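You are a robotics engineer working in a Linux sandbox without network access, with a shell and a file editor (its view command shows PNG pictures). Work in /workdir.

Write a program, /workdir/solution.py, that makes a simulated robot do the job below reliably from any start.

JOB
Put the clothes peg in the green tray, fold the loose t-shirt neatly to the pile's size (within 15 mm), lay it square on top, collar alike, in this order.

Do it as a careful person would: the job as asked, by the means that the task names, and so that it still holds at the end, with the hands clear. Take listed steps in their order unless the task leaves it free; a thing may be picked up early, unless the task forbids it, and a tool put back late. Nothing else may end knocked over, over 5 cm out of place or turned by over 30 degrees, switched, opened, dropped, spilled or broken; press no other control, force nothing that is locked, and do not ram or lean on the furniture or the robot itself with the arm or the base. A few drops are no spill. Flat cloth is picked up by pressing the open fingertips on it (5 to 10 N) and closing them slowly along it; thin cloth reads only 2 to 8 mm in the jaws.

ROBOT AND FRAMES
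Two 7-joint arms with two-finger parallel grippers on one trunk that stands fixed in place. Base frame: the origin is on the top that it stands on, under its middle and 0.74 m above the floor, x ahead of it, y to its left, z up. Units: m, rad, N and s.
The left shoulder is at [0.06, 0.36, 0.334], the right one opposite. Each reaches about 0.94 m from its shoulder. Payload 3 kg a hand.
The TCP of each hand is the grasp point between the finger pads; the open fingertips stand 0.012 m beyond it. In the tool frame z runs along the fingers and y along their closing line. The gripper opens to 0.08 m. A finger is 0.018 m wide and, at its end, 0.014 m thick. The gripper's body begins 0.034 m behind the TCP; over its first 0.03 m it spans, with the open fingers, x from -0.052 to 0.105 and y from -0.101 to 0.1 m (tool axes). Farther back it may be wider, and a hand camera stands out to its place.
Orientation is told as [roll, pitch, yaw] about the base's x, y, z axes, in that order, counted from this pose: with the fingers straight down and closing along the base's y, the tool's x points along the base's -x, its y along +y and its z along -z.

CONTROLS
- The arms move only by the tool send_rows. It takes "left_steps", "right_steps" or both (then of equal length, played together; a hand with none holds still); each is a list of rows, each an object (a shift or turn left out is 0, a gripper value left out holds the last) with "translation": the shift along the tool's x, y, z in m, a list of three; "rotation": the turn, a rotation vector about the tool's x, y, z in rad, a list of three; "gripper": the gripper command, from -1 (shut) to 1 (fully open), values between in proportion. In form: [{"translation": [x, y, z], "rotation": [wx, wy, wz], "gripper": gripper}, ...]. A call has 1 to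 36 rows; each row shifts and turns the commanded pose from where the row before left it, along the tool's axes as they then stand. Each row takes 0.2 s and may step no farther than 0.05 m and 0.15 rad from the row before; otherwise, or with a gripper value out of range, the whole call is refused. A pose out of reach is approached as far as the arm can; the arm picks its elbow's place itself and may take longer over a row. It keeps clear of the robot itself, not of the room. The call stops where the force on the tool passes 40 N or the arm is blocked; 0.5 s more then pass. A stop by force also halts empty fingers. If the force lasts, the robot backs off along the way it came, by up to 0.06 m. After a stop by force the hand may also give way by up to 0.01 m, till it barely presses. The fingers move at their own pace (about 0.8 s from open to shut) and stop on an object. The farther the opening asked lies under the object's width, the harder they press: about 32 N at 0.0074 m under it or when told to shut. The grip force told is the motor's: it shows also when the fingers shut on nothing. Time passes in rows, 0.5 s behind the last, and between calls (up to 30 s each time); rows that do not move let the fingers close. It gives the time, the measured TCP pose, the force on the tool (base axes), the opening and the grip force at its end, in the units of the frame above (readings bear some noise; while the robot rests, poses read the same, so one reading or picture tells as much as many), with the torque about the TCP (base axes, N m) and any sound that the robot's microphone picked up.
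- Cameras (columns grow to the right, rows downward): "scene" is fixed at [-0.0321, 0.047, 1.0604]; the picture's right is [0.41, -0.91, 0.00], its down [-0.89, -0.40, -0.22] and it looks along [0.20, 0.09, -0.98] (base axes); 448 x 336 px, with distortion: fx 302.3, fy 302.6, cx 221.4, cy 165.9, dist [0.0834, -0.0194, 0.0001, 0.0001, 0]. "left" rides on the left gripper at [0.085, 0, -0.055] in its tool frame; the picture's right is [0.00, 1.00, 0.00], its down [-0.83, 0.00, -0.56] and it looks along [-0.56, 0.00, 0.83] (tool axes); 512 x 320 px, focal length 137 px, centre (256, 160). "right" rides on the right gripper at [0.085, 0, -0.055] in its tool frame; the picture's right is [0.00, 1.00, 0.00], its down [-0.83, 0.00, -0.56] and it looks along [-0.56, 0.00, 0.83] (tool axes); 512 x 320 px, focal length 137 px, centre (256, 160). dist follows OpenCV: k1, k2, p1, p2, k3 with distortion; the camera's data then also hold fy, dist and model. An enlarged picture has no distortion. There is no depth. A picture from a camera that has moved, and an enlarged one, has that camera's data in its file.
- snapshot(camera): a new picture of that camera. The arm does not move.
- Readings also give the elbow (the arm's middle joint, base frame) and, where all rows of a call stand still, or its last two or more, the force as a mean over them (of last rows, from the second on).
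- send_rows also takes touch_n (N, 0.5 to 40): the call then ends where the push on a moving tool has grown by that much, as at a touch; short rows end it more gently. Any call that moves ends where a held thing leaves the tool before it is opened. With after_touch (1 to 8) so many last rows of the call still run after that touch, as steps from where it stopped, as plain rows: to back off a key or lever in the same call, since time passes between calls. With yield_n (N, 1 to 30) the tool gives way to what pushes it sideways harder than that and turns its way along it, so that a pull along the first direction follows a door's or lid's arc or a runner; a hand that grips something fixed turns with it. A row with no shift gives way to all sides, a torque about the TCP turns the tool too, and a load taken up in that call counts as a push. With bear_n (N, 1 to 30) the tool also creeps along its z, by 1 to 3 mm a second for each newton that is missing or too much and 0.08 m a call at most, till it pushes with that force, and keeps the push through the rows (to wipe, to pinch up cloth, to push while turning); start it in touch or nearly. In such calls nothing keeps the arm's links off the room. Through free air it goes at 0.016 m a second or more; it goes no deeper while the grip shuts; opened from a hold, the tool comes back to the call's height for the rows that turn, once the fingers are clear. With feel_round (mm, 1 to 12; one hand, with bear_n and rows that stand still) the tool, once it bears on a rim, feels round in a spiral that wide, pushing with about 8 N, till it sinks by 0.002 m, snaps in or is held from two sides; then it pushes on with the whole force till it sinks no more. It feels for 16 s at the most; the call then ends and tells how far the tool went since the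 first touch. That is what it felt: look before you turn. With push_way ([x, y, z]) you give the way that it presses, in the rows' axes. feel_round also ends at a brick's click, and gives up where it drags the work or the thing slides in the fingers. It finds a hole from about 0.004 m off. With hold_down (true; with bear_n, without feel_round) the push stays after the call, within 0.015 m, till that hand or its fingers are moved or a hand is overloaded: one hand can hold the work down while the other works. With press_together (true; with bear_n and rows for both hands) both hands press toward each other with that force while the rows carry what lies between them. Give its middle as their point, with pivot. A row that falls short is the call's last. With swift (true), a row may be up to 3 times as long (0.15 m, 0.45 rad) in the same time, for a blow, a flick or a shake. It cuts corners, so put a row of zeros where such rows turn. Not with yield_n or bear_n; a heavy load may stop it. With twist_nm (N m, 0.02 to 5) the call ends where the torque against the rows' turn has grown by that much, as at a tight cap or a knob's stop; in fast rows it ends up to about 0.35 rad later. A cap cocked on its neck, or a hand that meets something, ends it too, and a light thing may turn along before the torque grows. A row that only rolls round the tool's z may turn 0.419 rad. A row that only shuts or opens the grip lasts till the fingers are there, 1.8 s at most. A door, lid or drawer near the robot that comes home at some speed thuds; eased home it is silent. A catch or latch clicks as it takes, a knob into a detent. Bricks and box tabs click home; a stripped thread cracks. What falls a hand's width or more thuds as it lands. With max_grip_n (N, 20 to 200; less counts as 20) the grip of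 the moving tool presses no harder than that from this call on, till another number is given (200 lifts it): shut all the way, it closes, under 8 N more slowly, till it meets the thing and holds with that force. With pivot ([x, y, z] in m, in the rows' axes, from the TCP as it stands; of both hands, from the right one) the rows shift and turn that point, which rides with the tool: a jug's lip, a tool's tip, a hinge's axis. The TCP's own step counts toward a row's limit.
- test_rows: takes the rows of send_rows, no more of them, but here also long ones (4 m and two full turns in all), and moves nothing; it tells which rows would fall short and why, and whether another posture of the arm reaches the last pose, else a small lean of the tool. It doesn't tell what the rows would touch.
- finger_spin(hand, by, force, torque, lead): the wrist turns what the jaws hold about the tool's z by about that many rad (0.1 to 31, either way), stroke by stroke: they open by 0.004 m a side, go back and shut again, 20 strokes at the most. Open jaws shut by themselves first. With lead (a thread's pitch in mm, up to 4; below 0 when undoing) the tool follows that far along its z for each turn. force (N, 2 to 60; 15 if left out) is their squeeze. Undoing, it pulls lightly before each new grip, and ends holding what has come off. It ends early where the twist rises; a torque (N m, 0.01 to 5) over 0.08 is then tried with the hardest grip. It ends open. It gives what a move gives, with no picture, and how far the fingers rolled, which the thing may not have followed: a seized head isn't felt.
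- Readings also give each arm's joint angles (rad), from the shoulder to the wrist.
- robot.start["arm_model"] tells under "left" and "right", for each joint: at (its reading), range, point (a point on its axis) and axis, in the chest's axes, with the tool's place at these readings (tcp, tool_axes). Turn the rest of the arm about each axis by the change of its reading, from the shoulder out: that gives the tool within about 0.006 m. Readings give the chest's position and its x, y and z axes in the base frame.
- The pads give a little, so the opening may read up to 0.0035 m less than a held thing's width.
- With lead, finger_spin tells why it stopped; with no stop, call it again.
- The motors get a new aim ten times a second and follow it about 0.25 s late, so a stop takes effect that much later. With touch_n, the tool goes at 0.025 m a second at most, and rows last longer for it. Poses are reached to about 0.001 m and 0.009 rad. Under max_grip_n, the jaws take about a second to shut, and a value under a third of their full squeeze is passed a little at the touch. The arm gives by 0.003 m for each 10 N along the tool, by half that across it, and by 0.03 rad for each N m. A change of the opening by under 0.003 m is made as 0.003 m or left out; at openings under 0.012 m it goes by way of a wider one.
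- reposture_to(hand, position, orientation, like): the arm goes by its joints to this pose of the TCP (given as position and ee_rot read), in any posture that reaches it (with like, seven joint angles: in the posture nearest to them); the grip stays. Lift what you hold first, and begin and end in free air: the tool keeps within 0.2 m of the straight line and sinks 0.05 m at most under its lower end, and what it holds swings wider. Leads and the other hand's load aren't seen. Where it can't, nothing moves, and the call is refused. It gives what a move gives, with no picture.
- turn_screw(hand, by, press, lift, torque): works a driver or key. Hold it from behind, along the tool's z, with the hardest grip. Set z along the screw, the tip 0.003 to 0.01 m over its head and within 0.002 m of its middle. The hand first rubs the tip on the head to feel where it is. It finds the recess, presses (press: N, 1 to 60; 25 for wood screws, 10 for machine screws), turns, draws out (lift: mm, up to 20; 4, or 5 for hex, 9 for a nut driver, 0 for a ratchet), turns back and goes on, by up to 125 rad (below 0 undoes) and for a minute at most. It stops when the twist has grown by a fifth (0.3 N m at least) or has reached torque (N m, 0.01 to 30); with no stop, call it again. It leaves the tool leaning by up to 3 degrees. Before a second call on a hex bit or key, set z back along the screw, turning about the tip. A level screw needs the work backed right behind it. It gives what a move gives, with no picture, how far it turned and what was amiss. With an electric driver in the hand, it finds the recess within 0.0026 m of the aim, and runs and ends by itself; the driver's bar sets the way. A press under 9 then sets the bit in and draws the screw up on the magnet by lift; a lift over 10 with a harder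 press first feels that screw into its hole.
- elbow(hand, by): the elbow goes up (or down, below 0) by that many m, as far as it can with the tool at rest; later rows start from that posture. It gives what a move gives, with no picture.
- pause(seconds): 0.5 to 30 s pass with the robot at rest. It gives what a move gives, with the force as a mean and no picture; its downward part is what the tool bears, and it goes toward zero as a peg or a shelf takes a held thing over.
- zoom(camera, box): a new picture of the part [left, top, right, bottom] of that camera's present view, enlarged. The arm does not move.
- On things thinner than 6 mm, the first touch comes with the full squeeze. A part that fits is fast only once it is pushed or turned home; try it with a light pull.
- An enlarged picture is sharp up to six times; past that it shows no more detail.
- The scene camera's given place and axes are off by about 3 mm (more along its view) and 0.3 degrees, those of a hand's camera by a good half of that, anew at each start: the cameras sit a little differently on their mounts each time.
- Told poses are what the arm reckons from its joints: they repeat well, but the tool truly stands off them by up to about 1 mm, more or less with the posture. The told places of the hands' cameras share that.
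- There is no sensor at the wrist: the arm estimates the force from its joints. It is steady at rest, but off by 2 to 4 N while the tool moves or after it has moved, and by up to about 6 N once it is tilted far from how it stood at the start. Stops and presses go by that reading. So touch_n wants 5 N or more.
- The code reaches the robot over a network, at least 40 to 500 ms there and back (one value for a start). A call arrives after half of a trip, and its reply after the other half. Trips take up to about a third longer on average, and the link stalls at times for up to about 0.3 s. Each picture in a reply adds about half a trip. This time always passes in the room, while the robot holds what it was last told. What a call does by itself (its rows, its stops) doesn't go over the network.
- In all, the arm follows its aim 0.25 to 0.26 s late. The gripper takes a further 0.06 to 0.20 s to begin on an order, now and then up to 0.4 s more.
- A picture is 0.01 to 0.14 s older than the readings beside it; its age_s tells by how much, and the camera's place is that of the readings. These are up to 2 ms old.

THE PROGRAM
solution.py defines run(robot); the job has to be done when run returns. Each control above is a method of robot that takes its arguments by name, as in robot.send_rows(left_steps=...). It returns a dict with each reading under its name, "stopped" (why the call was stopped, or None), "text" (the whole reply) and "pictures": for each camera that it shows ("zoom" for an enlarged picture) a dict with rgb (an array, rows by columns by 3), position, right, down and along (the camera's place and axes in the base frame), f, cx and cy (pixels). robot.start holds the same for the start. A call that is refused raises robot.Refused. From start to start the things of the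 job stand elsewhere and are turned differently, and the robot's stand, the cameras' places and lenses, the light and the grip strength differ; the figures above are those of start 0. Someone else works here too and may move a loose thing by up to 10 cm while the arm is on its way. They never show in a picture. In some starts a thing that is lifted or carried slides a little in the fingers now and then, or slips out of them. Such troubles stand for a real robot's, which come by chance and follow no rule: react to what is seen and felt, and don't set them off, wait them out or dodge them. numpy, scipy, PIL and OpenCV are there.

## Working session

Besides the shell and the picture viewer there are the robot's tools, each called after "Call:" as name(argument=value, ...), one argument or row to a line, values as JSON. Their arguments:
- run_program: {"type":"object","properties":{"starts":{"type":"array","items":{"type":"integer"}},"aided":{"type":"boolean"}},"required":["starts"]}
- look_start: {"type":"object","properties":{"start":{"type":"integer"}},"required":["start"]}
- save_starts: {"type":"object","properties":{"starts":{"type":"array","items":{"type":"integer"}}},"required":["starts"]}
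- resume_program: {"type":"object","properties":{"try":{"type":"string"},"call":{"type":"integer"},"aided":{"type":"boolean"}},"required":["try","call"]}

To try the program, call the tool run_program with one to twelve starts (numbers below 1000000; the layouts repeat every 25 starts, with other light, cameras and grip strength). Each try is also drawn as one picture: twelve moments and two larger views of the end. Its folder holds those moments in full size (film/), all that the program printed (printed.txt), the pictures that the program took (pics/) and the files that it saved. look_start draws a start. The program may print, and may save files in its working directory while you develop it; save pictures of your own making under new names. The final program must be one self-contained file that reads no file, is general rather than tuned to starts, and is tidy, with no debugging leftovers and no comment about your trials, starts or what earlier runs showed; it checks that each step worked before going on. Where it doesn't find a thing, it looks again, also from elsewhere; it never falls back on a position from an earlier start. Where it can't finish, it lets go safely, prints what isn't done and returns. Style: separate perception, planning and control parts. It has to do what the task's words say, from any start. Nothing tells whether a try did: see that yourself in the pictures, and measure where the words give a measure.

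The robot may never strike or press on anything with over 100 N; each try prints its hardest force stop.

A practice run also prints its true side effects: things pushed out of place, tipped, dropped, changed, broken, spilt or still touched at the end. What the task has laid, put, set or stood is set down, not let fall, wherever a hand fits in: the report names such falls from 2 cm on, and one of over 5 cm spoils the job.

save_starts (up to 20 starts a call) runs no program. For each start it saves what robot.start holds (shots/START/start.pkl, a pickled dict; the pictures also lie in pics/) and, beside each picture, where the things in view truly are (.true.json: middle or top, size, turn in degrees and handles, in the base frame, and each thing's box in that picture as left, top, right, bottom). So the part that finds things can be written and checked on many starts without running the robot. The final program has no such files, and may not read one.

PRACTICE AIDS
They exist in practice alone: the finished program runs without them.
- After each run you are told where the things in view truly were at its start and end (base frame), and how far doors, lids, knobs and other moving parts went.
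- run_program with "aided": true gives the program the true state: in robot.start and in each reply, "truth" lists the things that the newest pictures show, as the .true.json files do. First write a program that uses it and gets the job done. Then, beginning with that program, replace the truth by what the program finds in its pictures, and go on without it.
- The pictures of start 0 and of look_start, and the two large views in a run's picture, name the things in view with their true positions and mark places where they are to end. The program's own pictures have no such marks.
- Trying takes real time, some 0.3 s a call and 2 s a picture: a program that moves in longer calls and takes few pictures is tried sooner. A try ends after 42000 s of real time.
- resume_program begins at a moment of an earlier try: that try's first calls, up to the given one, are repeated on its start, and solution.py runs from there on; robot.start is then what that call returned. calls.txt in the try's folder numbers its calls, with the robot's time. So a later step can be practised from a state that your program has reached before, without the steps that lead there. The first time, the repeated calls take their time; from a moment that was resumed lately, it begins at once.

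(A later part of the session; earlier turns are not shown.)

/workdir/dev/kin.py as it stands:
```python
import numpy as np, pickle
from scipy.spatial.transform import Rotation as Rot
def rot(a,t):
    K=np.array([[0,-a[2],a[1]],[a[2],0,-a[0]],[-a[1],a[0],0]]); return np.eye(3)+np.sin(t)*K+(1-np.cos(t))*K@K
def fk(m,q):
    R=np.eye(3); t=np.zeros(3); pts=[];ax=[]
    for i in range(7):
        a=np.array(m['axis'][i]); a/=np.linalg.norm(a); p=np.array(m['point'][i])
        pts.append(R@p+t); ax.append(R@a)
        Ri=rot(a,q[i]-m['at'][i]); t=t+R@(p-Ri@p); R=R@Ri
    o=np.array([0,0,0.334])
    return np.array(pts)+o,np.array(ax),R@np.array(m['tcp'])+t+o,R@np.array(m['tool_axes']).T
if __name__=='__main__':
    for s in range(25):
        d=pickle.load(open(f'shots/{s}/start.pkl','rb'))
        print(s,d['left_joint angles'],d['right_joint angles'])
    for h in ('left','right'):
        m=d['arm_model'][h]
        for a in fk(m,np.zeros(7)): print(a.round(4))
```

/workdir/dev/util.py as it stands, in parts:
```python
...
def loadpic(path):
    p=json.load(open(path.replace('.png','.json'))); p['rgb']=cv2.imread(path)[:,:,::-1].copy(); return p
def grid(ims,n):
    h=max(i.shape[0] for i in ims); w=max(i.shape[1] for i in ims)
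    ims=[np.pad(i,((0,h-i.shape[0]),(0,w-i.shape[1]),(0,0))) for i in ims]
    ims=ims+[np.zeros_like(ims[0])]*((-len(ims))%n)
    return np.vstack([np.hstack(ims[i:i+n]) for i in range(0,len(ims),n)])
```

View /workdir/dev/a.png

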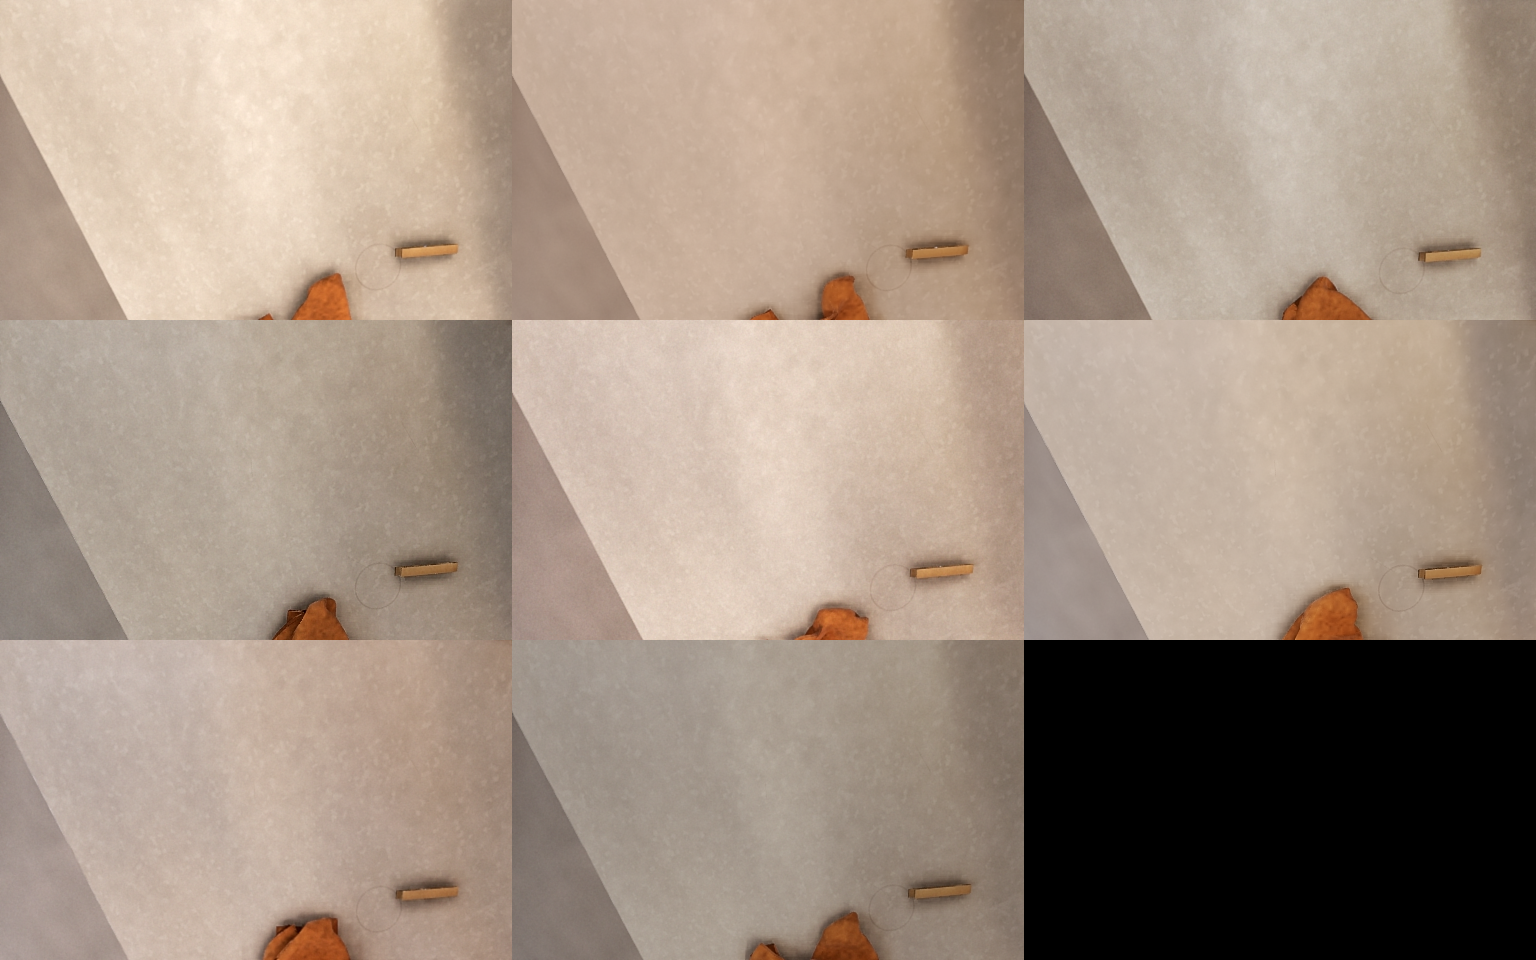

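```bash
cd /workdir; python3 -c "
import sys; sys.path.insert(0,'dev')
from util import *
import glob
ims=[]
for s in (5,30,55,80,105,130,155,180):
    fs=sorted(glob.glob(f'runs/007_start{s}/pics/*right.png')); p=loadpic(fs[1]); ims.append(cv2.resize(p['rgb'][100:260,176:336,::-1],(400,400),interpolation=cv2.INTER_CUBIC))
cv2.imwrite('dev/a.png',grid(ims,4))"; grep -E "^#|left p|right p" runs/007_start155/printed.txt | cut -c1-150 | grep -A2 -E "^#(3|12|13) "
```

```text
#3 send_rows real 78.6s t=8.9 stop=None pics=[] 
    left p=[0.4976, 0.1598, 0.0183] rot=[-0.005, -0.005, -1.019] F=[-0.5, 0.6, 6.3] w=0.0015 g=36.0 
    right p=[0.5202, -0.3001, 0.3497] rot=[0.002, 0.003, 0.497] F=[-0.1, 0.9, -0.7] w=0.0802 g=0.0
--
#12 send_rows real 241.7s t=40.2 stop=None pics=[] 
    left p=[0.4187, 0.34, 0.0793] rot=[0.007, 0.002, -0.502] F=[2.4, -0.8, -1.1] w=0.0015 g=35.5 
    right p=[0.4005, -0.0271, 0.0192] rot=[0.005, -0.005, 0.002] F=[1.0, 2.2, 6.9] w=0.0072 g=4.0
#13 send_rows real 52.1s t=43.7 stop=None pics=[] 
    left p=[0.4798, 0.2205, 0.4603] rot=[0.007, 0.002, -0.501] F=[2.6, 0.5, -2.6] w=0.0015 g=36.1 
    right p=[0.4784, -0.1982, 0.4581] rot=[-0.009, 0.001, -0.007] F=[-1.1, 1.7, -2.1] w=0.0034 g=34.2
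```

View /workdir/dev/a.png

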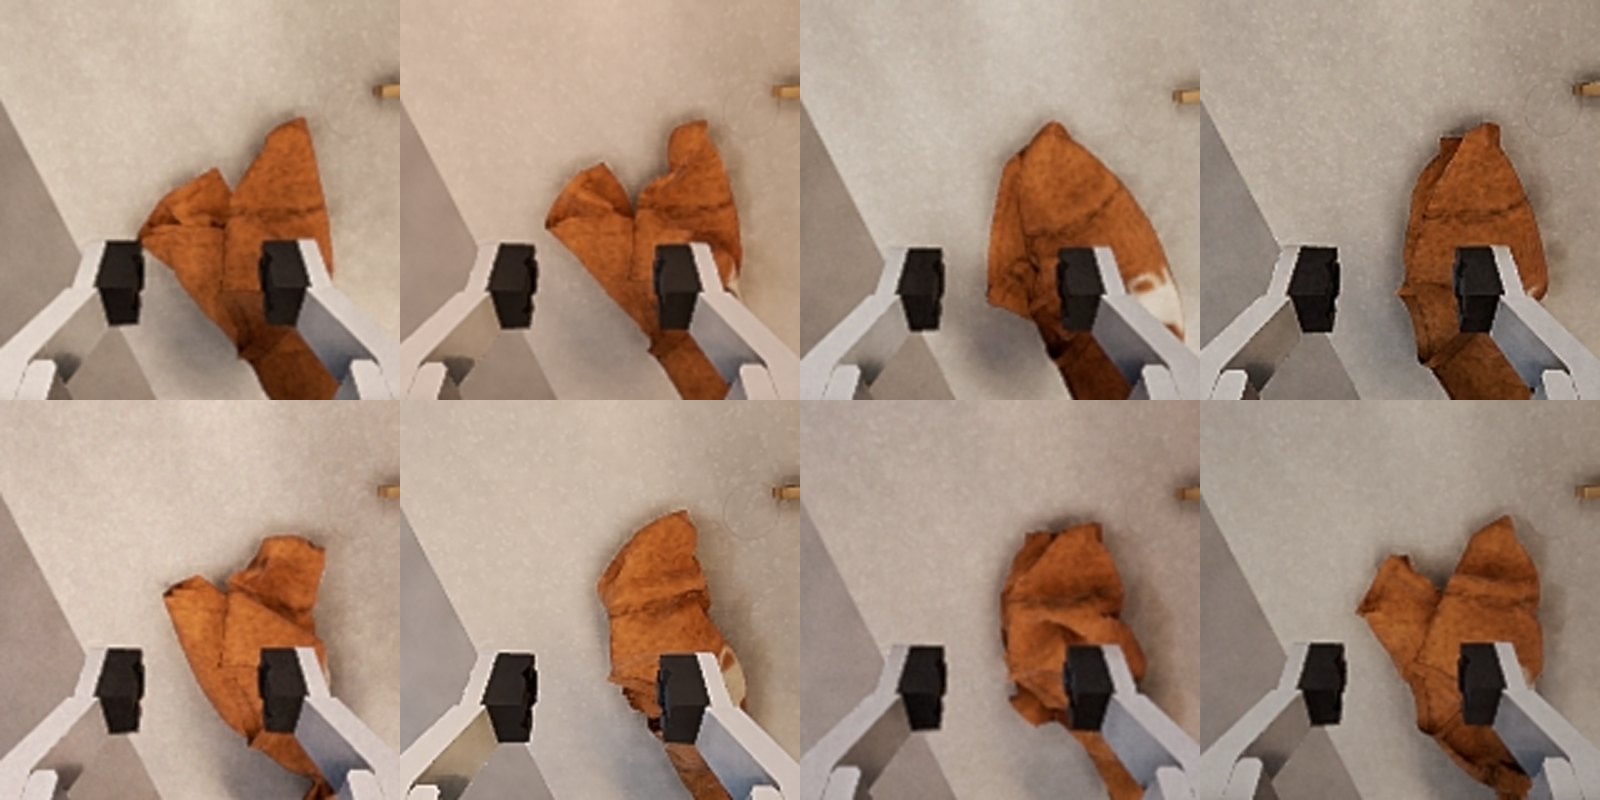

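```bash
cd /workdir; cat > dev/t4.py <<'E'
import sys,re; sys.path.insert(0,'dev')
from kin import *
R0=np.diag([-1.,1,-1])
def rpy(r,p,y): return Rot.from_euler('xyz',[r,p,y]).as_matrix()@R0
d=pickle.load(open('shots/5/start.pkl','rb'))
txt=open('runs/006_start5/printed.txt').read()
rec=[(d['left_position'],d['left_ee_rot'],d['right_position'],d['right_ee_rot'],d['left_joint angles'],d['right_joint angles'])]
for m in re.finditer(r'left p=(\[.*?\]) rot=(\[.*?\]).*\n.*right p=(\[.*?\]) rot=(\[.*?\]).*\n\s+J (\[.*?\]) (\[.*?\])',txt): rec.append(tuple(eval(g) for g in m.groups()))
def sim(m,q,p1,R1,W,n=12):
    q=np.array(q,float); _,_,p0,Rs=fk(m,q); w=Rot.from_matrix(R1@Rs.T).as_rotvec()
    for i in range(1,n+1):
        p=p0+(p1-p0)*i/n; R=Rot.from_rotvec(w*i/n).as_matrix()@Rs
        for _ in range(3):
            P,A,t,T=fk(m,q); J=np.vstack([np.cross(A,t-P).T,A.T]); e=np.r_[p-t,Rot.from_matrix(R@T.T).as_rotvec()]
            q+=W*(J.T@np.linalg.solve((J*W)@J.T+1e-5*np.eye(6),e))
    return q
for a,b in zip(rec,rec[1:]):
    for k,h in enumerate(('left','right')):
        if np.linalg.norm(np.array(a[2*k])-b[2*k])>0.02:
            q=sim(d['arm_model'][h],a[4+k],np.array(b[2*k]),rpy(*b[2*k+1]),np.ones(7))
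            print(h,np.round(a[4+k],2),'->',np.round(b[4+k],2),'err',(q-b[4+k]).round(2))
E
python3 dev/t4.py
```

```text
left [-0.46 -1.02  0.11  2.85  0.1   1.31 -0.43] -> [-0.42 -0.52  0.29  2.52  0.15  1.13 -0.24] err [-0.02 -0.    0.02  0.    0.01  0.   -0.01]
right [-0.21  0.53  1.13  1.8  -0.53  1.15  1.1 ] -> [-1.82  1.15  2.15  2.66 -0.88  1.44 -0.29] err [-0.03 -0.04  0.01  0.    0.03 -0.03 -0.02]
right [-1.82  1.15  2.15  2.66 -0.88  1.44 -0.29] -> [-1.29  1.36  1.54  2.76 -1.07  1.09 -1.09] err [-0.    0.02 -0.   -0.   -0.01  0.01  0.01]
right [-1.29  1.36  1.54  2.76 -1.07  1.09 -1.09] -> [-1.84  1.13  2.16  2.66 -0.86  1.43 -0.29] err [-0.01 -0.01  0.    0.    0.   -0.01 -0.01]
left [-0.42 -0.52  0.29  2.52  0.15  1.13 -0.24] -> [ 0.09 -0.71  0.41  2.76  0.3   1.07 -0.74] err [-0.01  0.    0.   -0.    0.    0.   -0.  ]
left [ 0.09 -0.71  0.41  2.76  0.3   1.07 -0.74] -> [ 0.65 -0.12  0.18  2.73  0.84  0.74 -2.28] err [ 0.01  0.   -0.02  0.   -0.   -0.    0.  ]
left [ 0.65 -0.12  0.18  2.73  0.84  0.74 -2.28] -> [ 0.38 -0.28  0.44  2.58  0.16  0.82 -0.87] err [ 0. -0. -0.  0.  0. -0. -0.]
right [-1.84  1.13  2.16  2.66 -0.87  1.43 -0.3 ] -> [-1.62  1.05  1.86  2.74 -1.1   1.2  -0.47] err [-0. -0.  0. -0.  0. -0. -0.]
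```

```bash
cd /workdir; mkdir -p src; cat > src/10_geom.py <<'E'
import itertools
import math

import cv2
import numpy as np
from scipy import ndimage, optimize
from scipy.spatial.transform import Rotation

cv2.setNumThreads(1)

HANDS = ("left", "right")
OTHER = {"left": "right", "right": "left"}
SHOULDER = {"left": np.array([0.06, 0.36, 0.334]), "right": np.array([0.06, -0.36, 0.334])}
FINGERS_DOWN = np.diag([-1.0, 1.0, -1.0])
CAMERA_IN_TOOL = np.array([0.085, 0.0, -0.055])
FULL_OPENING = 0.08


class Trouble(Exception):
    """A step did not work out; the message says which."""


# ---------------------------------------------------------------- geometry

def unit(v):
    v = np.asarray(v, float)
    return v / max(np.linalg.norm(v), 1e-9)


def heading(v):
    return math.atan2(v[1], v[0])


def direction(angle):
    return np.array([math.cos(angle), math.sin(angle)])


def left_of(v):
    return np.array([-v[1], v[0]])


def wrap(angle, period=2 * math.pi):
    return (angle + period / 2) % period - period / 2


def dist(a, b):
    return float(np.linalg.norm(np.asarray(a, float) - b))


def at_height(xy, z):
    return np.array([xy[0], xy[1], z], float)


def turn_2d(angle):
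    c, s = math.cos(angle), math.sin(angle)
    return np.array([[c, -s], [s, c]])


def turn_about(axis, angle):
    x, y, z = axis
    c, s = math.cos(angle), math.sin(angle)
    k = 1 - c
    return np.array([[c + x * x * k, x * y * k - z * s, x * z * k + y * s],
                     [x * y * k + z * s, c + y * y * k, y * z * k - x * s],
                     [x * z * k - y * s, y * z * k + x * s, c + z * z * k]])


def rotvec(matrix):
    v = np.array([matrix[2, 1] - matrix[1, 2], matrix[0, 2] - matrix[2, 0], matrix[1, 0] - matrix[0, 1]]) / 2
    sine, cosine = math.sqrt(v @ v), (np.trace(matrix) - 1) / 2
    if cosine < -0.99:
        return Rotation.from_matrix(matrix).as_rotvec()
    return v if sine < 1e-9 else v * math.atan2(sine, cosine) / sine


def tool_axes(rpy):
    return Rotation.from_euler("xyz", rpy).as_matrix() @ FINGERS_DOWN


def rectangle(centre, angle, length, width):
    corners = np.array([[1, 1], [-1, 1], [-1, -1], [1, -1]]) * [length / 2, width / 2]
    return corners @ turn_2d(angle).T + centre
E
cat > src/40_arm.py <<'E'


# ---------------------------------------------------------------- planning: arms

WRIST_ARM, WRIST_ANGLE = 0.225, 0.402
HAND_BALLS = np.array([[x, y, z, r] for x, y, z, r in [
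    (0.0, 0.0, -0.075, 0.055), (0.0, 0.065, -0.07, 0.042), (0.0, -0.065, -0.07, 0.042),
    (0.08, 0.0, -0.065, 0.032), (0.0, 0.0, -0.14, 0.055), (0.0, 0.0, -0.22, 0.06)]])
ARM_RADII = np.array([0.07, 0.06, 0.075, 0.065, 0.065, 0.065, 0.07])
BALL_RADII = np.r_[ARM_RADII, HAND_BALLS[:, 3]]


def azimuth(hand, point):
    return heading(np.asarray(point)[:2] - SHOULDER[hand][:2])


def radius(hand, point):
    return dist(point[:2], SHOULDER[hand][:2])


def natural_lean(hand, point):
    """Lean that keeps the wrist neither cramped nor stretched (above 0: wrist outwards)."""
    r, h = radius(hand, point), point[2] - SHOULDER[hand][2]
    needed = np.interp(point[2], [0.03, 0.15, 0.35], [0.185, 0.25, 0.30])
    least = WRIST_ANGLE + math.asin(np.clip((needed - r) / WRIST_ARM, -1, 0.55))
    d = math.hypot(r, h)
    sine = (0.685 ** 2 - d * d - WRIST_ARM ** 2) / (2 * WRIST_ARM * d)
    most = WRIST_ANGLE - math.atan2(h, r) + math.asin(np.clip(sine, -1, 1))
    return max(least, 0.0) + min(most, 0.0)


class Pose:
    """A hand's place: position, yaw, and a tilt (horizontal rotation vector) on top of the natural lean."""

    def __init__(self, position, yaw, tilt=(0.0, 0.0)):
        self.position = np.array(position, float)
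        self.yaw = float(yaw)
        self.tilt = np.array(tilt, float)

    def towards(self, other, share):
        return Pose(self.position + share * (other.position - self.position),
                    self.yaw + share * (other.yaw - self.yaw), self.tilt + share * (other.tilt - self.tilt))

    def moved(self, shift):
        return Pose(self.position + shift, self.yaw, self.tilt)

    def raised_to(self, z):
        return Pose(at_height(self.position, z), self.yaw, self.tilt)

    def axes(self, hand):
        tilt = self.tilt + natural_lean(hand, self.position) * left_of(direction(azimuth(hand, self.position)))
        lean = turn_about(at_height(unit(tilt), 0.0), np.linalg.norm(tilt))
        return lean @ turn_about((0, 0, 1), self.yaw) @ FINGERS_DOWN

    @staticmethod
    def of(hand, position, axes, yaw_near):
        up = -axes[:, 2]
        tilt = unit([-up[1], up[0]]) * math.acos(np.clip(up[2], -1, 1))
        upright = turn_about(at_height(unit(tilt), 0.0), -np.linalg.norm(tilt)) @ axes
        yaw = yaw_near + wrap(heading(-upright[:2, 0]) - yaw_near)
        return Pose(position, yaw, tilt - natural_lean(hand, position) * left_of(direction(azimuth(hand, position))))


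class Arm:
    """Kinematics of one arm, with the least-motion rule by which it follows rows."""

    def __init__(self, hand, model, chest):
        self.hand = hand
        self.zero = np.array(model["at"])
        self.limits = np.array(model["range"])
        self.points = np.array(model["point"]) + chest
        self.joint_axes = np.array([unit(a) for a in model["axis"]])
        self.tcp = np.array(model["tcp"]) + chest
        self.tool = np.array(model["tool_axes"]).T

    def forward(self, joints):
        turn, shift = np.eye(3), np.zeros(3)
        points, axes = np.empty((7, 3)), np.empty((7, 3))
        for i in range(7):
            points[i], axes[i] = turn @ self.points[i] + shift, turn @ self.joint_axes[i]
            turn = turn @ turn_about(self.joint_axes[i], joints[i] - self.zero[i])
            shift = points[i] - turn @ self.points[i]
        return points, axes, turn @ self.tcp + shift, turn @ self.tool

    def follow(self, joints, position, axes, rounds=2):
        joints = np.array(joints, float)
        for _ in range(rounds):
            points, joint_axes, tcp, tool = self.forward(joints)
            jacobian = np.vstack([np.cross(joint_axes, tcp - points).T, joint_axes.T])
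            error = np.r_[position - tcp, rotvec(axes @ tool.T)]
            joints += jacobian.T @ np.linalg.solve(jacobian @ jacobian.T + 2e-5 * np.eye(6), error)
        return joints

    def elbow_up(self, pose):
        """Joint angles for this pose with the elbow above the line from shoulder to wrist."""
        sign = -1 if self.hand == "left" else 1
        angle = azimuth(self.hand, pose.position)
        joints = np.array([sign * angle, 0.0, 0.0, 2.1, 0.0, 1.04, sign * (angle - pose.yaw)])
        _, _, tcp, tool = self.forward(joints)
        goal = pose.axes(self.hand)
        turn = rotvec(goal @ tool.T)
        for share in (0.25, 0.5, 0.75, 1.0):
            axes = turn_about(unit(turn), share * np.linalg.norm(turn)) @ tool
            joints = self.follow(joints, tcp + share * (pose.position - tcp), axes)
        return joints

    def balls(self, joints):
        """Centres of the balls (radii BALL_RADII) that stand in for the links and the hand, and the TCP."""
        p, _, tcp, tool = self.forward(joints)
        links = [0.4 * p[1] + 0.6 * p[2], p[2], p[3]] + [p[3] + s * (p[4] - p[3]) for s in (0.25, 0.5, 0.75, 1.0)]
        return np.vstack([links, tcp + HAND_BALLS[:, :3] @ tool.T]), tcp

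    def joint_margin(self, joints):
        return float(np.minimum(joints - self.limits[:, 0], self.limits[:, 1] - joints).min())


def sample_paths(starts, paths, step, turn_step=0.13):
    """Cuts the hands' waypoint lists (of equal length) into poses one row apart."""
    rows = {hand: [] for hand in paths}
    last = dict(starts)
    for goals in zip(*paths.values()):
        goals = dict(zip(paths, goals))
        shares = np.linspace(0, 1, 7)
        need = np.zeros(6)
        for hand, goal in goals.items():
            axes = [last[hand].towards(goal, s).axes(hand) for s in shares]
            turns = [np.linalg.norm(rotvec(b @ a.T)) / turn_step for a, b in zip(axes, axes[1:])]
            need = np.maximum(need, np.maximum(turns, dist(last[hand].position, goal.position) / 6 / step))
        total = np.r_[0, np.cumsum(need + 1e-6)]
        count = max(1, math.ceil(total[-1] - 0.01))
        for share in np.interp(np.arange(1, count + 1) / count * total[-1], total, shares):
            for hand, goal in goals.items():
                rows[hand].append(last[hand].towards(goal, share))
        last.update(goals)
    return rows
E
cat > dev/truthroom.py <<'E'
import json, numpy as np
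def truth_room(s):
    t=json.load(open(f'/workdir/shots/{s%25}/pics/000_scene.true.json'))['things']
    for c in ('left','right'):
        t+=json.load(open(f'/workdir/shots/{s%25}/pics/000_{c}.true.json'))['things']
    g=lambda n:[x for x in t if x['name']==n and 'centre' in x]
    pile=max(g('folded orange t-shirt'),key=lambda x:x['centre'][2])
    if s%25==5: sign=dict(centre=[-0.015,0.63,0],yaw=90)
    elif s%25==15: sign=None
    else: sign=g('price sign')[0]
    if sign is None: sign=g('price sign')[0] if g('price sign') else dict(centre=[0.833,-0.326,0],yaw=-45)
    a=np.radians(sign['yaw']); along=np.array([np.cos(a),np.sin(a)]); back=np.array([-along[1],along[0]])
    c=np.array(sign['centre'][:2])
    return dict(along=along,back=back,front_t=c@back-0.635,back_t=c@back+0.12,s0=c@along+0.36-1.45,s1=c@along+0.36,
        sign=c,pile=pile,tray=g('green tray')[0],peg=g('clothes peg')[0],heap=g('orange t-shirt')[0])
if __name__=='__main__':
    for s in range(25):
        r=truth_room(s); f=lambda x:np.round([np.array(x['centre'][:2])@r['along'],np.array(x['centre'][:2])@r['back']],2)
        print(s,r['along'].round(2),'front %.3f back %.3f'%(r['front_t'],r['back_t']),'pile',f(r['pile']),round(r['pile']['yaw']-np.degrees(np.arctan2(*r['along'][::-1]))),'tray',f(r['tray']),'heap',f(r['heap']))
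E
python3 dev/truthroom.py
cat > dev/mini.py <<'E'

import os, sys, time
sys.path.insert(0,'/workdir/dev')
from truthroom import truth_room
LOG=open('log.txt','w')
def log(*a): print(*a,file=LOG,flush=True)
def G(w): return float(np.clip(w/0.04-1,-1,1))
def startno(): return int(os.getcwd().split('start')[-1].split('_')[0])
def cloth(r):
    for t in (r.get('truth') or []):
        if isinstance(t,dict) and t.get('name')=='orange t-shirt': return t
class Bot:
    def __init__(s,robot):
        s.r=robot; s.last=robot.start; s.n=0; s.room=truth_room(startno())
        m=robot.start.get('arm_model')
        s.arms={h:Arm(h,m[h],np.array([0,0,0.334])) for h in HANDS}
    def q(s,h): return np.array(s.last[h+'_joint angles'])
    def pose(s,h):
        q=s.q(h); p=np.array(s.last[h+'_position']); sg=-1 if h=='left' else 1
        return Pose.of(h,p,tool_axes(s.last[h+'_ee_rot']),sg*(q[0]+q[2]-q[6]))
    def call(s,name,**k):
        t=time.time(); r=getattr(s.r,name)(**k); s.n+=1
        if 'left_position' in r: s.last=r
        log(f'#{s.n} {name} real {time.time()-t:.1f}s t={r.get("time_s")} stop={r.get("stopped")}')
        if 'left_position' in r:
            for h in HANDS: log(f'    {h} p={r.get(h+"_position")} rot={r.get(h+"_ee_rot")} F={r.get(h+"_force")} w={r.get(h+"_gripper_width")} g={r.get(h+"_grasp_force")} J={r[h+"_joint angles"]}')
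        extra=[l for l in r['text'].split('\n') if not l.startswith(('left_','right_','time_s','chest','left joints','right joints','taken')) and 'times; it has' not in l]
        if extra: log('    TEXT',' | '.join(extra)[:400])
        t=cloth(r)
        if t and 'left_position' in r: log('    cloth',t['own_corners'],'neck',t['neck'],'open',t['lies_open'],'top',t['top_z'])
        return r
    def go(s,paths,step=0.045,grip=None,**k):
        poses=sample_paths({h:s.pose(h) for h in paths},paths,step); rows={}
        for h,v in poses.items():
            q=s.q(h); p=np.array(s.last[h+'_position']); R=tool_axes(s.last[h+'_ee_rot']); rows[h]=[]; worst=1
            for P in v:
                Q=P.axes(h); row={'translation':(R.T@(P.position-p)).tolist(),'rotation':rotvec(R.T@Q).tolist()}
                g=grip.get(h) if isinstance(grip,dict) else grip
                if g is not None: row['gripper']=G(g)
                rows[h].append(row); p,R=P.position,Q
                q=s.arms[h].follow(q,p,R); B,_=s.arms[h].balls(q)
                worst=min(worst,(s.room['back_t']+0.095-B[:,:2]@s.room['back']-BALL_RADII).min())
            log('   wall',h,round(worst,3),'pred',q.round(2))
            if worst<-0.02: raise Trouble('wall')
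        for i in range(0,len(rows[h]),36):
            r=s.call('send_rows',**{h+'_steps':v[i:i+36] for h,v in rows.items()},**k)
            if r['stopped']: break
        return r
    def upright(s,h,P):
        s.call('reposture_to',hand=h,position=P.position.tolist(),orientation=Rotation.from_matrix(P.axes(h)@FINGERS_DOWN).as_euler('xyz').tolist(),like=s.arms[h].elbow_up(P).tolist())
    def pinch(s,hs,w,n=4,f=7):
        rows=[{'gripper':G(w)}]*2+[{'gripper':G(w*(1-i/n))} for i in range(1,n+1)]
        return s.call('send_rows',**{h+'_steps':rows for h in hs},bear_n=f)
    def pinch_pos(s,hs,w,n=4):
        rows=[{'gripper':G(w*(1-i/n))} for i in range(1,n+1)]+[{'gripper':-1}]
        return s.call('send_rows',**{h+'_steps':rows for h in hs})
    def grip(s,hs,w): return s.call('send_rows',**{h+'_steps':[{'gripper':G(w)}] for h in hs})
def from0(t,xy):
    c=np.array(t['centre'])[:2]; a=heading(np.array(t['own_corners'][3])[:2]-c); c0=np.array([0.269,0.153]); a0=np.arctan2(0.043-0.153,0.214-0.269)
    return c+turn_2d(a-a0)@(np.array(xy)-c0)
def near_yaw(y,ref): return ref+wrap(y-ref,np.pi)
E
cat src/10_geom.py src/40_arm.py dev/mini.py > solution.py; cat >> solution.py <<'E'
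def run(robot):
    b=Bot(robot); s=startno(); v=s//25; t=cloth(robot.start); P=Pose
    q=from0(t,(0.232,0.045)); d=from0(t,(0.22,0.032))-q
    yaw=near_yaw(heading(d)+(np.pi/2 if v%2 else 0),azimuth('left',q)-0.3)
    b.upright('right',P([0.52,-0.3,0.35],0.5))
    b.go({'left':[P([*q,0.15],yaw),P([*q,0.02],yaw)]},grip=0.035)
    if v<4: b.pinch(['left'],0.035)
    else:
        b.go({'left':[P([*q,0.0150],yaw)]}); b.pinch_pos(['left'],0.035)
    X=0.42
    b.go({'left':[P([*q,0.35],yaw),P([X,0.0,0.58],yaw),P([X,-0.02,0.52],yaw),P([X,0.30,0.22],yaw)]},step=0.04)
    b.go({'right':[P([X,0.02,0.30],1.57)]},grip=0.035)
    b.call('zoom',camera='right',box=[128,0,384,160]); r=b.call('snapshot',camera='scene')
    oc=np.array(cloth(r)['own_corners']); g=oc[2,:2]+[0,0.004]
    yr=1.57 if v%2 else 0
    b.go({'right':[P([*g,0.10],yr),P([*g,0.021],yr)]})
    if v<4: b.pinch(['right'],0.035)
    else:
        b.go({'right':[P([*g,0.0150],yr)]}); b.pinch_pos(['right'],0.035)
    yl=near_yaw(1.57 if v%2 else 0,yaw)
    away=(v//2)%2==0
    x0=0.26 if away else 0.50
    b.go({'right':[P([*g,0.25],yr),P([x0,-0.2,0.44],yr)],'left':[P([X,0.26,0.3],yl),P([x0,0.24,0.44],yl)]})
    f0=None
    for i in range(7):
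        r=b.go({'right':[P([x0,-0.2-0.0075*(i+1),0.44],yr)]*2,'left':[P([x0,0.24+0.0075*(i+1),0.44],yl)]*2})
        f=(r['right_force'][1]-r['left_force'][1])/2; log('SEP',r['left_position'][1]-r['right_position'][1],f)
        f0=f if f0 is None else f0
        if f>f0+1.5: break
    y1,y2=r['left_position'][1]-0.005,r['right_position'][1]+0.005
    pts=[(0.16,0.42),(0.16,0.33),(0.50,0.07),(0.55,0.025)] if away else [(0.60,0.42),(0.60,0.33),(0.26,0.07),(0.21,0.025)]
    b.go({'right':[P([x,y2,z],yr) for x,z in pts],'left':[P([x,y1,z],yl) for x,z in pts]},step=0.03)
    b.grip(HANDS,0.04); x=pts[-1][0]
    b.go({'right':[P([x,y2,0.15],yr),P([0.38,0.02,0.42],0.5)],'left':[P([x,y1,0.15],yl),P([0.45,0.55,0.3],yl)]},grip={'right':0.08})
    b.call('snapshot',camera='right'); b.call('zoom',camera='right',box=[96,0,416,200]); b.call('snapshot',camera='scene')
    for box in ([128,0,256,80],[256,0,384,80],[128,80,256,160],[256,80,384,160]): b.call('zoom',camera='right',box=box)
E
```

```text
0 [0.71 0.71] front -0.376 back 0.379 pile [ 0.54 -0.22] -3 tray [0.56 0.03] heap [ 0.3  -0.08]
1 [ 0.71 -0.71] front -0.276 back 0.479 pile [ 0.73 -0.1 ] 18 tray [0.62 0.14] heap [0.43 0.03]
2 [0.71 0.71] front -0.377 back 0.378 pile [ 0.59 -0.24] 1 tray [0.74 0.01] heap [ 0.37 -0.06]
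3 [0.71 0.71] front -0.376 back 0.379 pile [ 0.59 -0.21] -9 tray [0.52 0.04] heap [ 0.23 -0.08]
4 [ 0.71 -0.71] front -0.276 back 0.479 pile [ 0.79 -0.09] -4 tray [0.7 0.2] heap [ 0.45 -0.04]
5 [0. 1.] front -0.620 back 0.135 pile [ 0.51 -0.47] 1 tray [ 0.59 -0.16] heap [ 0.23 -0.4 ]
6 [0.71 0.71] front -0.376 back 0.379 pile [ 0.49 -0.17] 3 tray [0.58 0.08] heap [ 0.24 -0.13]
7 [0.71 0.71] front -0.377 back 0.378 pile [ 0.73 -0.22] -6 tray [0.6  0.12] heap [ 0.4  -0.08]
8 [0.71 0.71] front -0.377 back 0.378 pile [ 0.72 -0.21] 15 tray [0.59 0.06] heap [ 0.41 -0.12]
9 [0.71 0.71] front -0.377 back 0.378 pile [ 0.67 -0.18] 12 tray [0.69 0.11] heap [ 0.4  -0.12]
10 [0.71 0.71] front -0.377 back 0.378 pile [ 0.71 -0.22] -10 tray [0.57 0.06] heap [ 0.4  -0.17]
11 [0.71 0.71] front -0.377 back 0.378 pile [ 0.6  -0.22] -4 tray [0.64 0.06] heap [ 0.41 -0.1 ]
12 [0.71 0.71] front -0.376 back 0.379 pile [ 0.57 -0.19] 14 tray [0.64 0.06] heap [ 0.25 -0.09]
13 [0.71 0.71] front -0.377 back 0.378 pile [ 0.73 -0.2 ] 21 tray [0.66 0.1 ] heap [ 0.35 -0.14]
14 [0.71 0.71] front -0.377 back 0.378 pile [ 0.74 -0.2 ] 16 tray [0.59 0.1 ] heap [ 0.4  -0.08]
15 [ 0.71 -0.71] front -0.276 back 0.479 pile [ 0.76 -0.13] 5 tray [0.64 0.22] heap [ 0.48 -0.01]
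16 [0.71 0.71] front -0.377 back 0.378 pile [ 0.68 -0.18] -17 tray [0.64 0.08] heap [ 0.42 -0.12]
17 [0.71 0.71] front -0.377 back 0.378 pile [ 0.64 -0.19] 13 tray [0.62 0.11] heap [ 0.38 -0.04]
18 [0.71 0.71] front -0.377 back 0.378 pile [ 0.66 -0.18] -20 tray [0.71 0.09] heap [ 0.38 -0.15]
19 [0.71 0.71] front -0.377 back 0.378 pile [ 0.72 -0.21] 19 tray [0.6  0.08] heap [ 0.42 -0.15]
20 [0.71 0.71] front -0.376 back 0.379 pile [ 0.56 -0.2 ] -9 tray [0.62 0.06] heap [ 0.23 -0.11]
21 [ 0.71 -0.71] front -0.276 back 0.479 pile [ 0.76 -0.09] -14 tray [0.72 0.21] heap [0.49 0.01]
22 [0.71 0.71] front -0.377 back 0.378 pile [ 0.7  -0.23] 9 tray [0.59 0.03] heap [ 0.37 -0.15]
23 [ 0.71 -0.71] front -0.276 back 0.479 pile [ 0.53 -0.08] -1 tray [0.59 0.15] heap [0.31 0.06]
24 [ 0.71 -0.71] front -0.276 back 0.479 pile [ 0.51 -0.11] -2 tray [0.47 0.12] heap [0.21 0.02]
```

Call:
run_program(
  starts=[5,30,55,80,105,130,155,180],
  aided=true,
)

```text
start 5: the program ran to its end; ended at 48 s after 22 calls; force stops 0; side effects: none; picture: runs/008_start5/film.png
truly, at the start (base frame, m): clothes peg middle [0.226, -0.018, 0.007], turned -17.0 degrees; green tray top [0.161, 0.589, 0.004], turned -179.0 degrees; orange t-shirt middle [0.403, 0.226, 0.022], its own corners (two of the hem, then the upper outer ends) [[0.438, 0.27, 0.003], [0.402, 0.219, 0.002], [0.346, 0.267, 0.001], [0.494, 0.143, 0.002]], the middle of its top edge [0.378, 0.174, 0.002], 22% lying open; folded orange t-shirt middle [0.473, 0.506, 0.031], turned 91.0 degrees; folded orange t-shirt middle [0.462, 0.514, 0.01], turned 88.0 degrees; green tray middle [0.161, 0.589, 0.014], turned 91.0 degrees
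truly, at the end (base frame, m): clothes peg middle [0.226, -0.018, 0.007], turned -17.0 degrees; green tray top [0.161, 0.589, 0.004], turned -179.0 degrees; orange t-shirt middle [0.142, -0.149, 0.02], its own corners (two of the hem, then the upper outer ends) [[0.134, 0.101, 0.012], [0.149, -0.134, 0.001], [0.201, -0.277, 0.001], [0.097, -0.161, 0.005]], the middle of its top edge [0.206, -0.173, 0.002], 30% lying open; folded orange t-shirt middle [0.473, 0.506, 0.031], turned 91.0 degrees; folded orange t-shirt middle [0.462, 0.514, 0.01], turned 88.0 degrees; green tray middle [0.161, 0.589, 0.014], turned 91.0 degrees

start 30: the program ran to its end; ended at 52 s after 27 calls; force stops 1, the hardest at 56 N; side effects: none; picture: runs/008_start30/film.png
truly, at the start (base frame, m): clothes peg middle [0.226, -0.018, 0.007], turned -17.0 degrees; green tray top [0.161, 0.589, 0.004], turned -179.0 degrees; orange t-shirt middle [0.403, 0.226, 0.022], its own corners (two of the hem, then the upper outer ends) [[0.438, 0.27, 0.003], [0.402, 0.219, 0.002], [0.346, 0.267, 0.001], [0.494, 0.143, 0.002]], the middle of its top edge [0.378, 0.174, 0.002], 22% lying open; folded orange t-shirt middle [0.473, 0.506, 0.031], turned 91.0 degrees; folded orange t-shirt middle [0.462, 0.514, 0.01], turned 88.0 degrees; green tray middle [0.161, 0.589, 0.014], turned 91.0 degrees
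truly, at the end (base frame, m): clothes peg middle [0.226, -0.018, 0.007], turned -17.0 degrees; green tray top [0.161, 0.589, 0.004], turned -179.0 degrees; orange t-shirt middle [0.409, 0.22, 0.021], its own corners (two of the hem, then the upper outer ends) [[0.44, 0.268, 0.002], [0.403, 0.217, 0.002], [0.346, 0.267, 0.001], [0.496, 0.136, 0.007]], the middle of its top edge [0.379, 0.173, 0.003], 22% lying open; folded orange t-shirt middle [0.473, 0.506, 0.031], turned 91.0 degrees; folded orange t-shirt middle [0.462, 0.514, 0.01], turned 88.0 degrees; green tray middle [0.161, 0.589, 0.014], turned 91.0 degrees

start 55: the program ran to its end; ended at 53 s after 24 calls; force stops 0; side effects: none; picture: runs/008_start55/film.png
truly, at the start (base frame, m): clothes peg middle [0.226, -0.018, 0.007], turned -17.0 degrees; green tray top [0.161, 0.589, 0.004], turned -179.0 degrees; orange t-shirt middle [0.403, 0.226, 0.022], its own corners (two of the hem, then the upper outer ends) [[0.438, 0.27, 0.003], [0.402, 0.219, 0.002], [0.346, 0.267, 0.001], [0.494, 0.143, 0.002]], the middle of its top edge [0.378, 0.174, 0.002], 22% lying open; folded orange t-shirt middle [0.473, 0.506, 0.031], turned 91.0 degrees; folded orange t-shirt middle [0.462, 0.514, 0.01], turned 88.0 degrees; green tray middle [0.161, 0.589, 0.014], turned 91.0 degrees
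truly, at the end (base frame, m): clothes peg middle [0.202, 0.008, 0.007], turned -8.0 degrees; green tray top [0.161, 0.589, 0.004], turned -179.0 degrees; orange t-shirt middle [0.299, 0.031, 0.006], its own corners (two of the hem, then the upper outer ends) [[0.516, 0.162, 0.002], [0.483, -0.154, 0.004], [0.192, -0.18, 0.009], [0.209, 0.262, 0.004]], the middle of its top edge [0.267, 0.035, 0.015], 75% lying open; folded orange t-shirt middle [0.473, 0.506, 0.031], turned 91.0 degrees; folded orange t-shirt middle [0.462, 0.514, 0.01], turned 88.0 degrees; green tray middle [0.161, 0.589, 0.014], turned 91.0 degrees

start 80: the program crashed; ended at 51 s after 19 calls; force stops 1, the hardest at 53 N; side effects: none; picture: runs/008_start80/film.png
truly, at the start (base frame, m): clothes peg middle [0.226, -0.018, 0.007], turned -17.0 degrees; green tray top [0.161, 0.589, 0.004], turned -179.0 degrees; orange t-shirt middle [0.403, 0.226, 0.022], its own corners (two of the hem, then the upper outer ends) [[0.438, 0.27, 0.003], [0.402, 0.219, 0.002], [0.346, 0.267, 0.001], [0.494, 0.143, 0.002]], the middle of its top edge [0.378, 0.174, 0.002], 22% lying open; folded orange t-shirt middle [0.473, 0.506, 0.031], turned 91.0 degrees; folded orange t-shirt middle [0.462, 0.514, 0.01], turned 88.0 degrees; green tray middle [0.161, 0.589, 0.014], turned 91.0 degrees
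truly, at the end (base frame, m): clothes peg middle [0.226, -0.018, 0.007], turned -17.0 degrees; green tray top [0.161, 0.589, 0.004], turned -179.0 degrees; orange t-shirt middle [0.409, 0.221, 0.021], its own corners (two of the hem, then the upper outer ends) [[0.439, 0.269, 0.002], [0.403, 0.218, 0.002], [0.346, 0.267, 0.001], [0.497, 0.137, 0.006]], the middle of its top edge [0.379, 0.173, 0.003], 22% lying open; green tray middle [0.161, 0.589, 0.014], turned 91.0 degrees; folded orange t-shirt middle [0.462, 0.514, 0.01], turned 88.0 degrees; folded orange t-shirt middle [0.473, 0.506, 0.031], turned 91.0 degrees; price sign middle [-0.008, 0.62, 0.067], turned 90.0 degrees
Traceback (most recent call last):
  File "solution.py", line 312, in run
    b.go({'right':[P([x,y2,0.15],yr),P([0.38,0.02,0.42],0.5)],'left':[P([x,y1,0.15],yl),P([0.45,0.55,0.3],yl)]},grip={'right':0.08})
    ~~~~^^^^^^^^^^^^^^^^^^^^^^^^^^^^^^^^^^^^^^^^^^^^^^^^^^^^^^^^^^^^^^^^^^^^^^^^^^^^^^^^^^^^^^^^^^^^^^^^^^^^^^^^^^^^^^^^^^^^^^^^^^^^
  File "solution.py", line 261, in go
    if worst<-0.02: raise Trouble('wall')
                    ^^^^^^^^^^^^^^^^^^^^^
<run_path>.Trouble: wall

start 105: the program ran to its end; ended at 49 s after 24 calls; force stops 0; side effects: none; picture: runs/008_start105/film.png
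truly, at the start (base frame, m): clothes peg middle [0.226, -0.018, 0.007], turned -17.0 degrees; green tray top [0.161, 0.589, 0.004], turned -179.0 degrees; orange t-shirt middle [0.403, 0.226, 0.022], its own corners (two of the hem, then the upper outer ends) [[0.437, 0.27, 0.003], [0.402, 0.219, 0.002], [0.346, 0.267, 0.001], [0.494, 0.143, 0.002]], the middle of its top edge [0.378, 0.174, 0.002], 22% lying open; folded orange t-shirt middle [0.473, 0.506, 0.031], turned 91.0 degrees; folded orange t-shirt middle [0.462, 0.514, 0.01], turned 88.0 degrees; green tray middle [0.161, 0.589, 0.014], turned 91.0 degrees
truly, at the end (base frame, m): clothes peg middle [0.231, -0.017, 0.007], turned -17.0 degrees; green tray top [0.161, 0.589, 0.004], turned -179.0 degrees; orange t-shirt middle [0.434, 0.01, 0.007], its own corners (two of the hem, then the upper outer ends) [[0.218, 0.17, 0.003], [0.218, -0.138, 0.012], [0.552, -0.221, 0.008], [0.559, 0.241, 0.005]], the middle of its top edge [0.578, 0.012, 0.002], 85% lying open; folded orange t-shirt middle [0.473, 0.506, 0.031], turned 91.0 degrees; folded orange t-shirt middle [0.462, 0.514, 0.01], turned 88.0 degrees; green tray middle [0.161, 0.589, 0.014], turned 91.0 degrees

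start 130: the program ran to its end; ended at 59 s after 29 calls; force stops 1, the hardest at 50 N; side effects: none; picture: runs/008_start130/film.png
truly, at the start (base frame, m): clothes peg middle [0.226, -0.018, 0.007], turned -17.0 degrees; green tray top [0.161, 0.589, 0.004], turned -179.0 degrees; orange t-shirt middle [0.403, 0.226, 0.022], its own corners (two of the hem, then the upper outer ends) [[0.438, 0.27, 0.003], [0.402, 0.219, 0.002], [0.346, 0.267, 0.001], [0.494, 0.143, 0.002]], the middle of its top edge [0.378, 0.174, 0.002], 22% lying open; folded orange t-shirt middle [0.473, 0.506, 0.031], turned 91.0 degrees; folded orange t-shirt middle [0.462, 0.514, 0.01], turned 88.0 degrees; green tray middle [0.161, 0.589, 0.014], turned 91.0 degrees
truly, at the end (base frame, m): clothes peg middle [0.226, -0.018, 0.007], turned -17.0 degrees; green tray top [0.161, 0.589, 0.004], turned -179.0 degrees; orange t-shirt middle [0.409, 0.221, 0.02], its own corners (two of the hem, then the upper outer ends) [[0.439, 0.269, 0.002], [0.403, 0.218, 0.002], [0.346, 0.267, 0.001], [0.496, 0.14, 0.008]], the middle of its top edge [0.379, 0.173, 0.003], 22% lying open; folded orange t-shirt middle [0.473, 0.506, 0.031], turned 91.0 degrees; folded orange t-shirt middle [0.462, 0.514, 0.01], turned 88.0 degrees; green tray middle [0.161, 0.589, 0.014], turned 91.0 degrees

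start 155: the program ran to its end; ended at 56 s after 24 calls; force stops 0; side effects: none; picture: runs/008_start155/film.png
truly, at the start (base frame, m): clothes peg middle [0.226, -0.018, 0.007], turned -17.0 degrees; green tray top [0.161, 0.589, 0.004], turned -179.0 degrees; orange t-shirt middle [0.403, 0.226, 0.022], its own corners (two of the hem, then the upper outer ends) [[0.438, 0.27, 0.003], [0.402, 0.219, 0.002], [0.346, 0.267, 0.001], [0.494, 0.143, 0.002]], the middle of its top edge [0.378, 0.174, 0.002], 22% lying open; folded orange t-shirt middle [0.473, 0.506, 0.031], turned 91.0 degrees; folded orange t-shirt middle [0.462, 0.514, 0.01], turned 88.0 degrees; green tray middle [0.161, 0.589, 0.014], turned 91.0 degrees
truly, at the end (base frame, m): clothes peg middle [0.198, -0.015, 0.007], turned -17.0 degrees; green tray top [0.161, 0.589, 0.004], turned -179.0 degrees; orange t-shirt middle [0.307, -0.007, 0.006], its own corners (two of the hem, then the upper outer ends) [[0.509, 0.157, 0.002], [0.51, -0.167, 0.006], [0.207, -0.211, 0.014], [0.214, 0.231, 0.008]], the middle of its top edge [0.294, -0.008, 0.006], 73% lying open; folded orange t-shirt middle [0.473, 0.506, 0.031], turned 91.0 degrees; folded orange t-shirt middle [0.462, 0.514, 0.01], turned 88.0 degrees; green tray middle [0.161, 0.589, 0.014], turned 91.0 degrees

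start 180: the program crashed; ended at 54 s after 21 calls; force stops 1, the hardest at 53 N; side effects: none; picture: runs/008_start180/film.png
truly, at the start (base frame, m): clothes peg middle [0.226, -0.018, 0.007], turned -17.0 degrees; green tray top [0.161, 0.589, 0.004], turned -179.0 degrees; orange t-shirt middle [0.403, 0.226, 0.022], its own corners (two of the hem, then the upper outer ends) [[0.438, 0.27, 0.003], [0.402, 0.219, 0.002], [0.346, 0.267, 0.001], [0.494, 0.143, 0.002]], the middle of its top edge [0.378, 0.174, 0.002], 22% lying open; folded orange t-shirt middle [0.473, 0.506, 0.031], turned 91.0 degrees; folded orange t-shirt middle [0.462, 0.514, 0.01], turned 88.0 degrees; green tray middle [0.161, 0.589, 0.014], turned 91.0 degrees
truly, at the end (base frame, m): clothes peg middle [0.226, -0.018, 0.007], turned -17.0 degrees; green tray top [0.161, 0.589, 0.004], turned -179.0 degrees; orange t-shirt middle [0.409, 0.221, 0.02], its own corners (two of the hem, then the upper outer ends) [[0.44, 0.268, 0.002], [0.403, 0.218, 0.002], [0.346, 0.267, 0.001], [0.496, 0.139, 0.009]], the middle of its top edge [0.379, 0.173, 0.003], 22% lying open; green tray middle [0.161, 0.589, 0.014], turned 91.0 degrees; folded orange t-shirt middle [0.462, 0.514, 0.01], turned 88.0 degrees; folded orange t-shirt middle [0.473, 0.506, 0.031], turned 91.0 degrees; price sign middle [-0.008, 0.62, 0.067], turned 90.0 degrees
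Traceback (most recent call last):
  File "solution.py", line 312, in run
    b.go({'right':[P([x,y2,0.15],yr),P([0.38,0.02,0.42],0.5)],'left':[P([x,y1,0.15],yl),P([0.45,0.55,0.3],yl)]},grip={'right':0.08})
    ~~~~^^^^^^^^^^^^^^^^^^^^^^^^^^^^^^^^^^^^^^^^^^^^^^^^^^^^^^^^^^^^^^^^^^^^^^^^^^^^^^^^^^^^^^^^^^^^^^^^^^^^^^^^^^^^^^^^^^^^^^^^^^^^
  File "solution.py", line 261, in go
    if worst<-0.02: raise Trouble('wall')
                    ^^^^^^^^^^^^^^^^^^^^^
<run_path>.Trouble: wall
```

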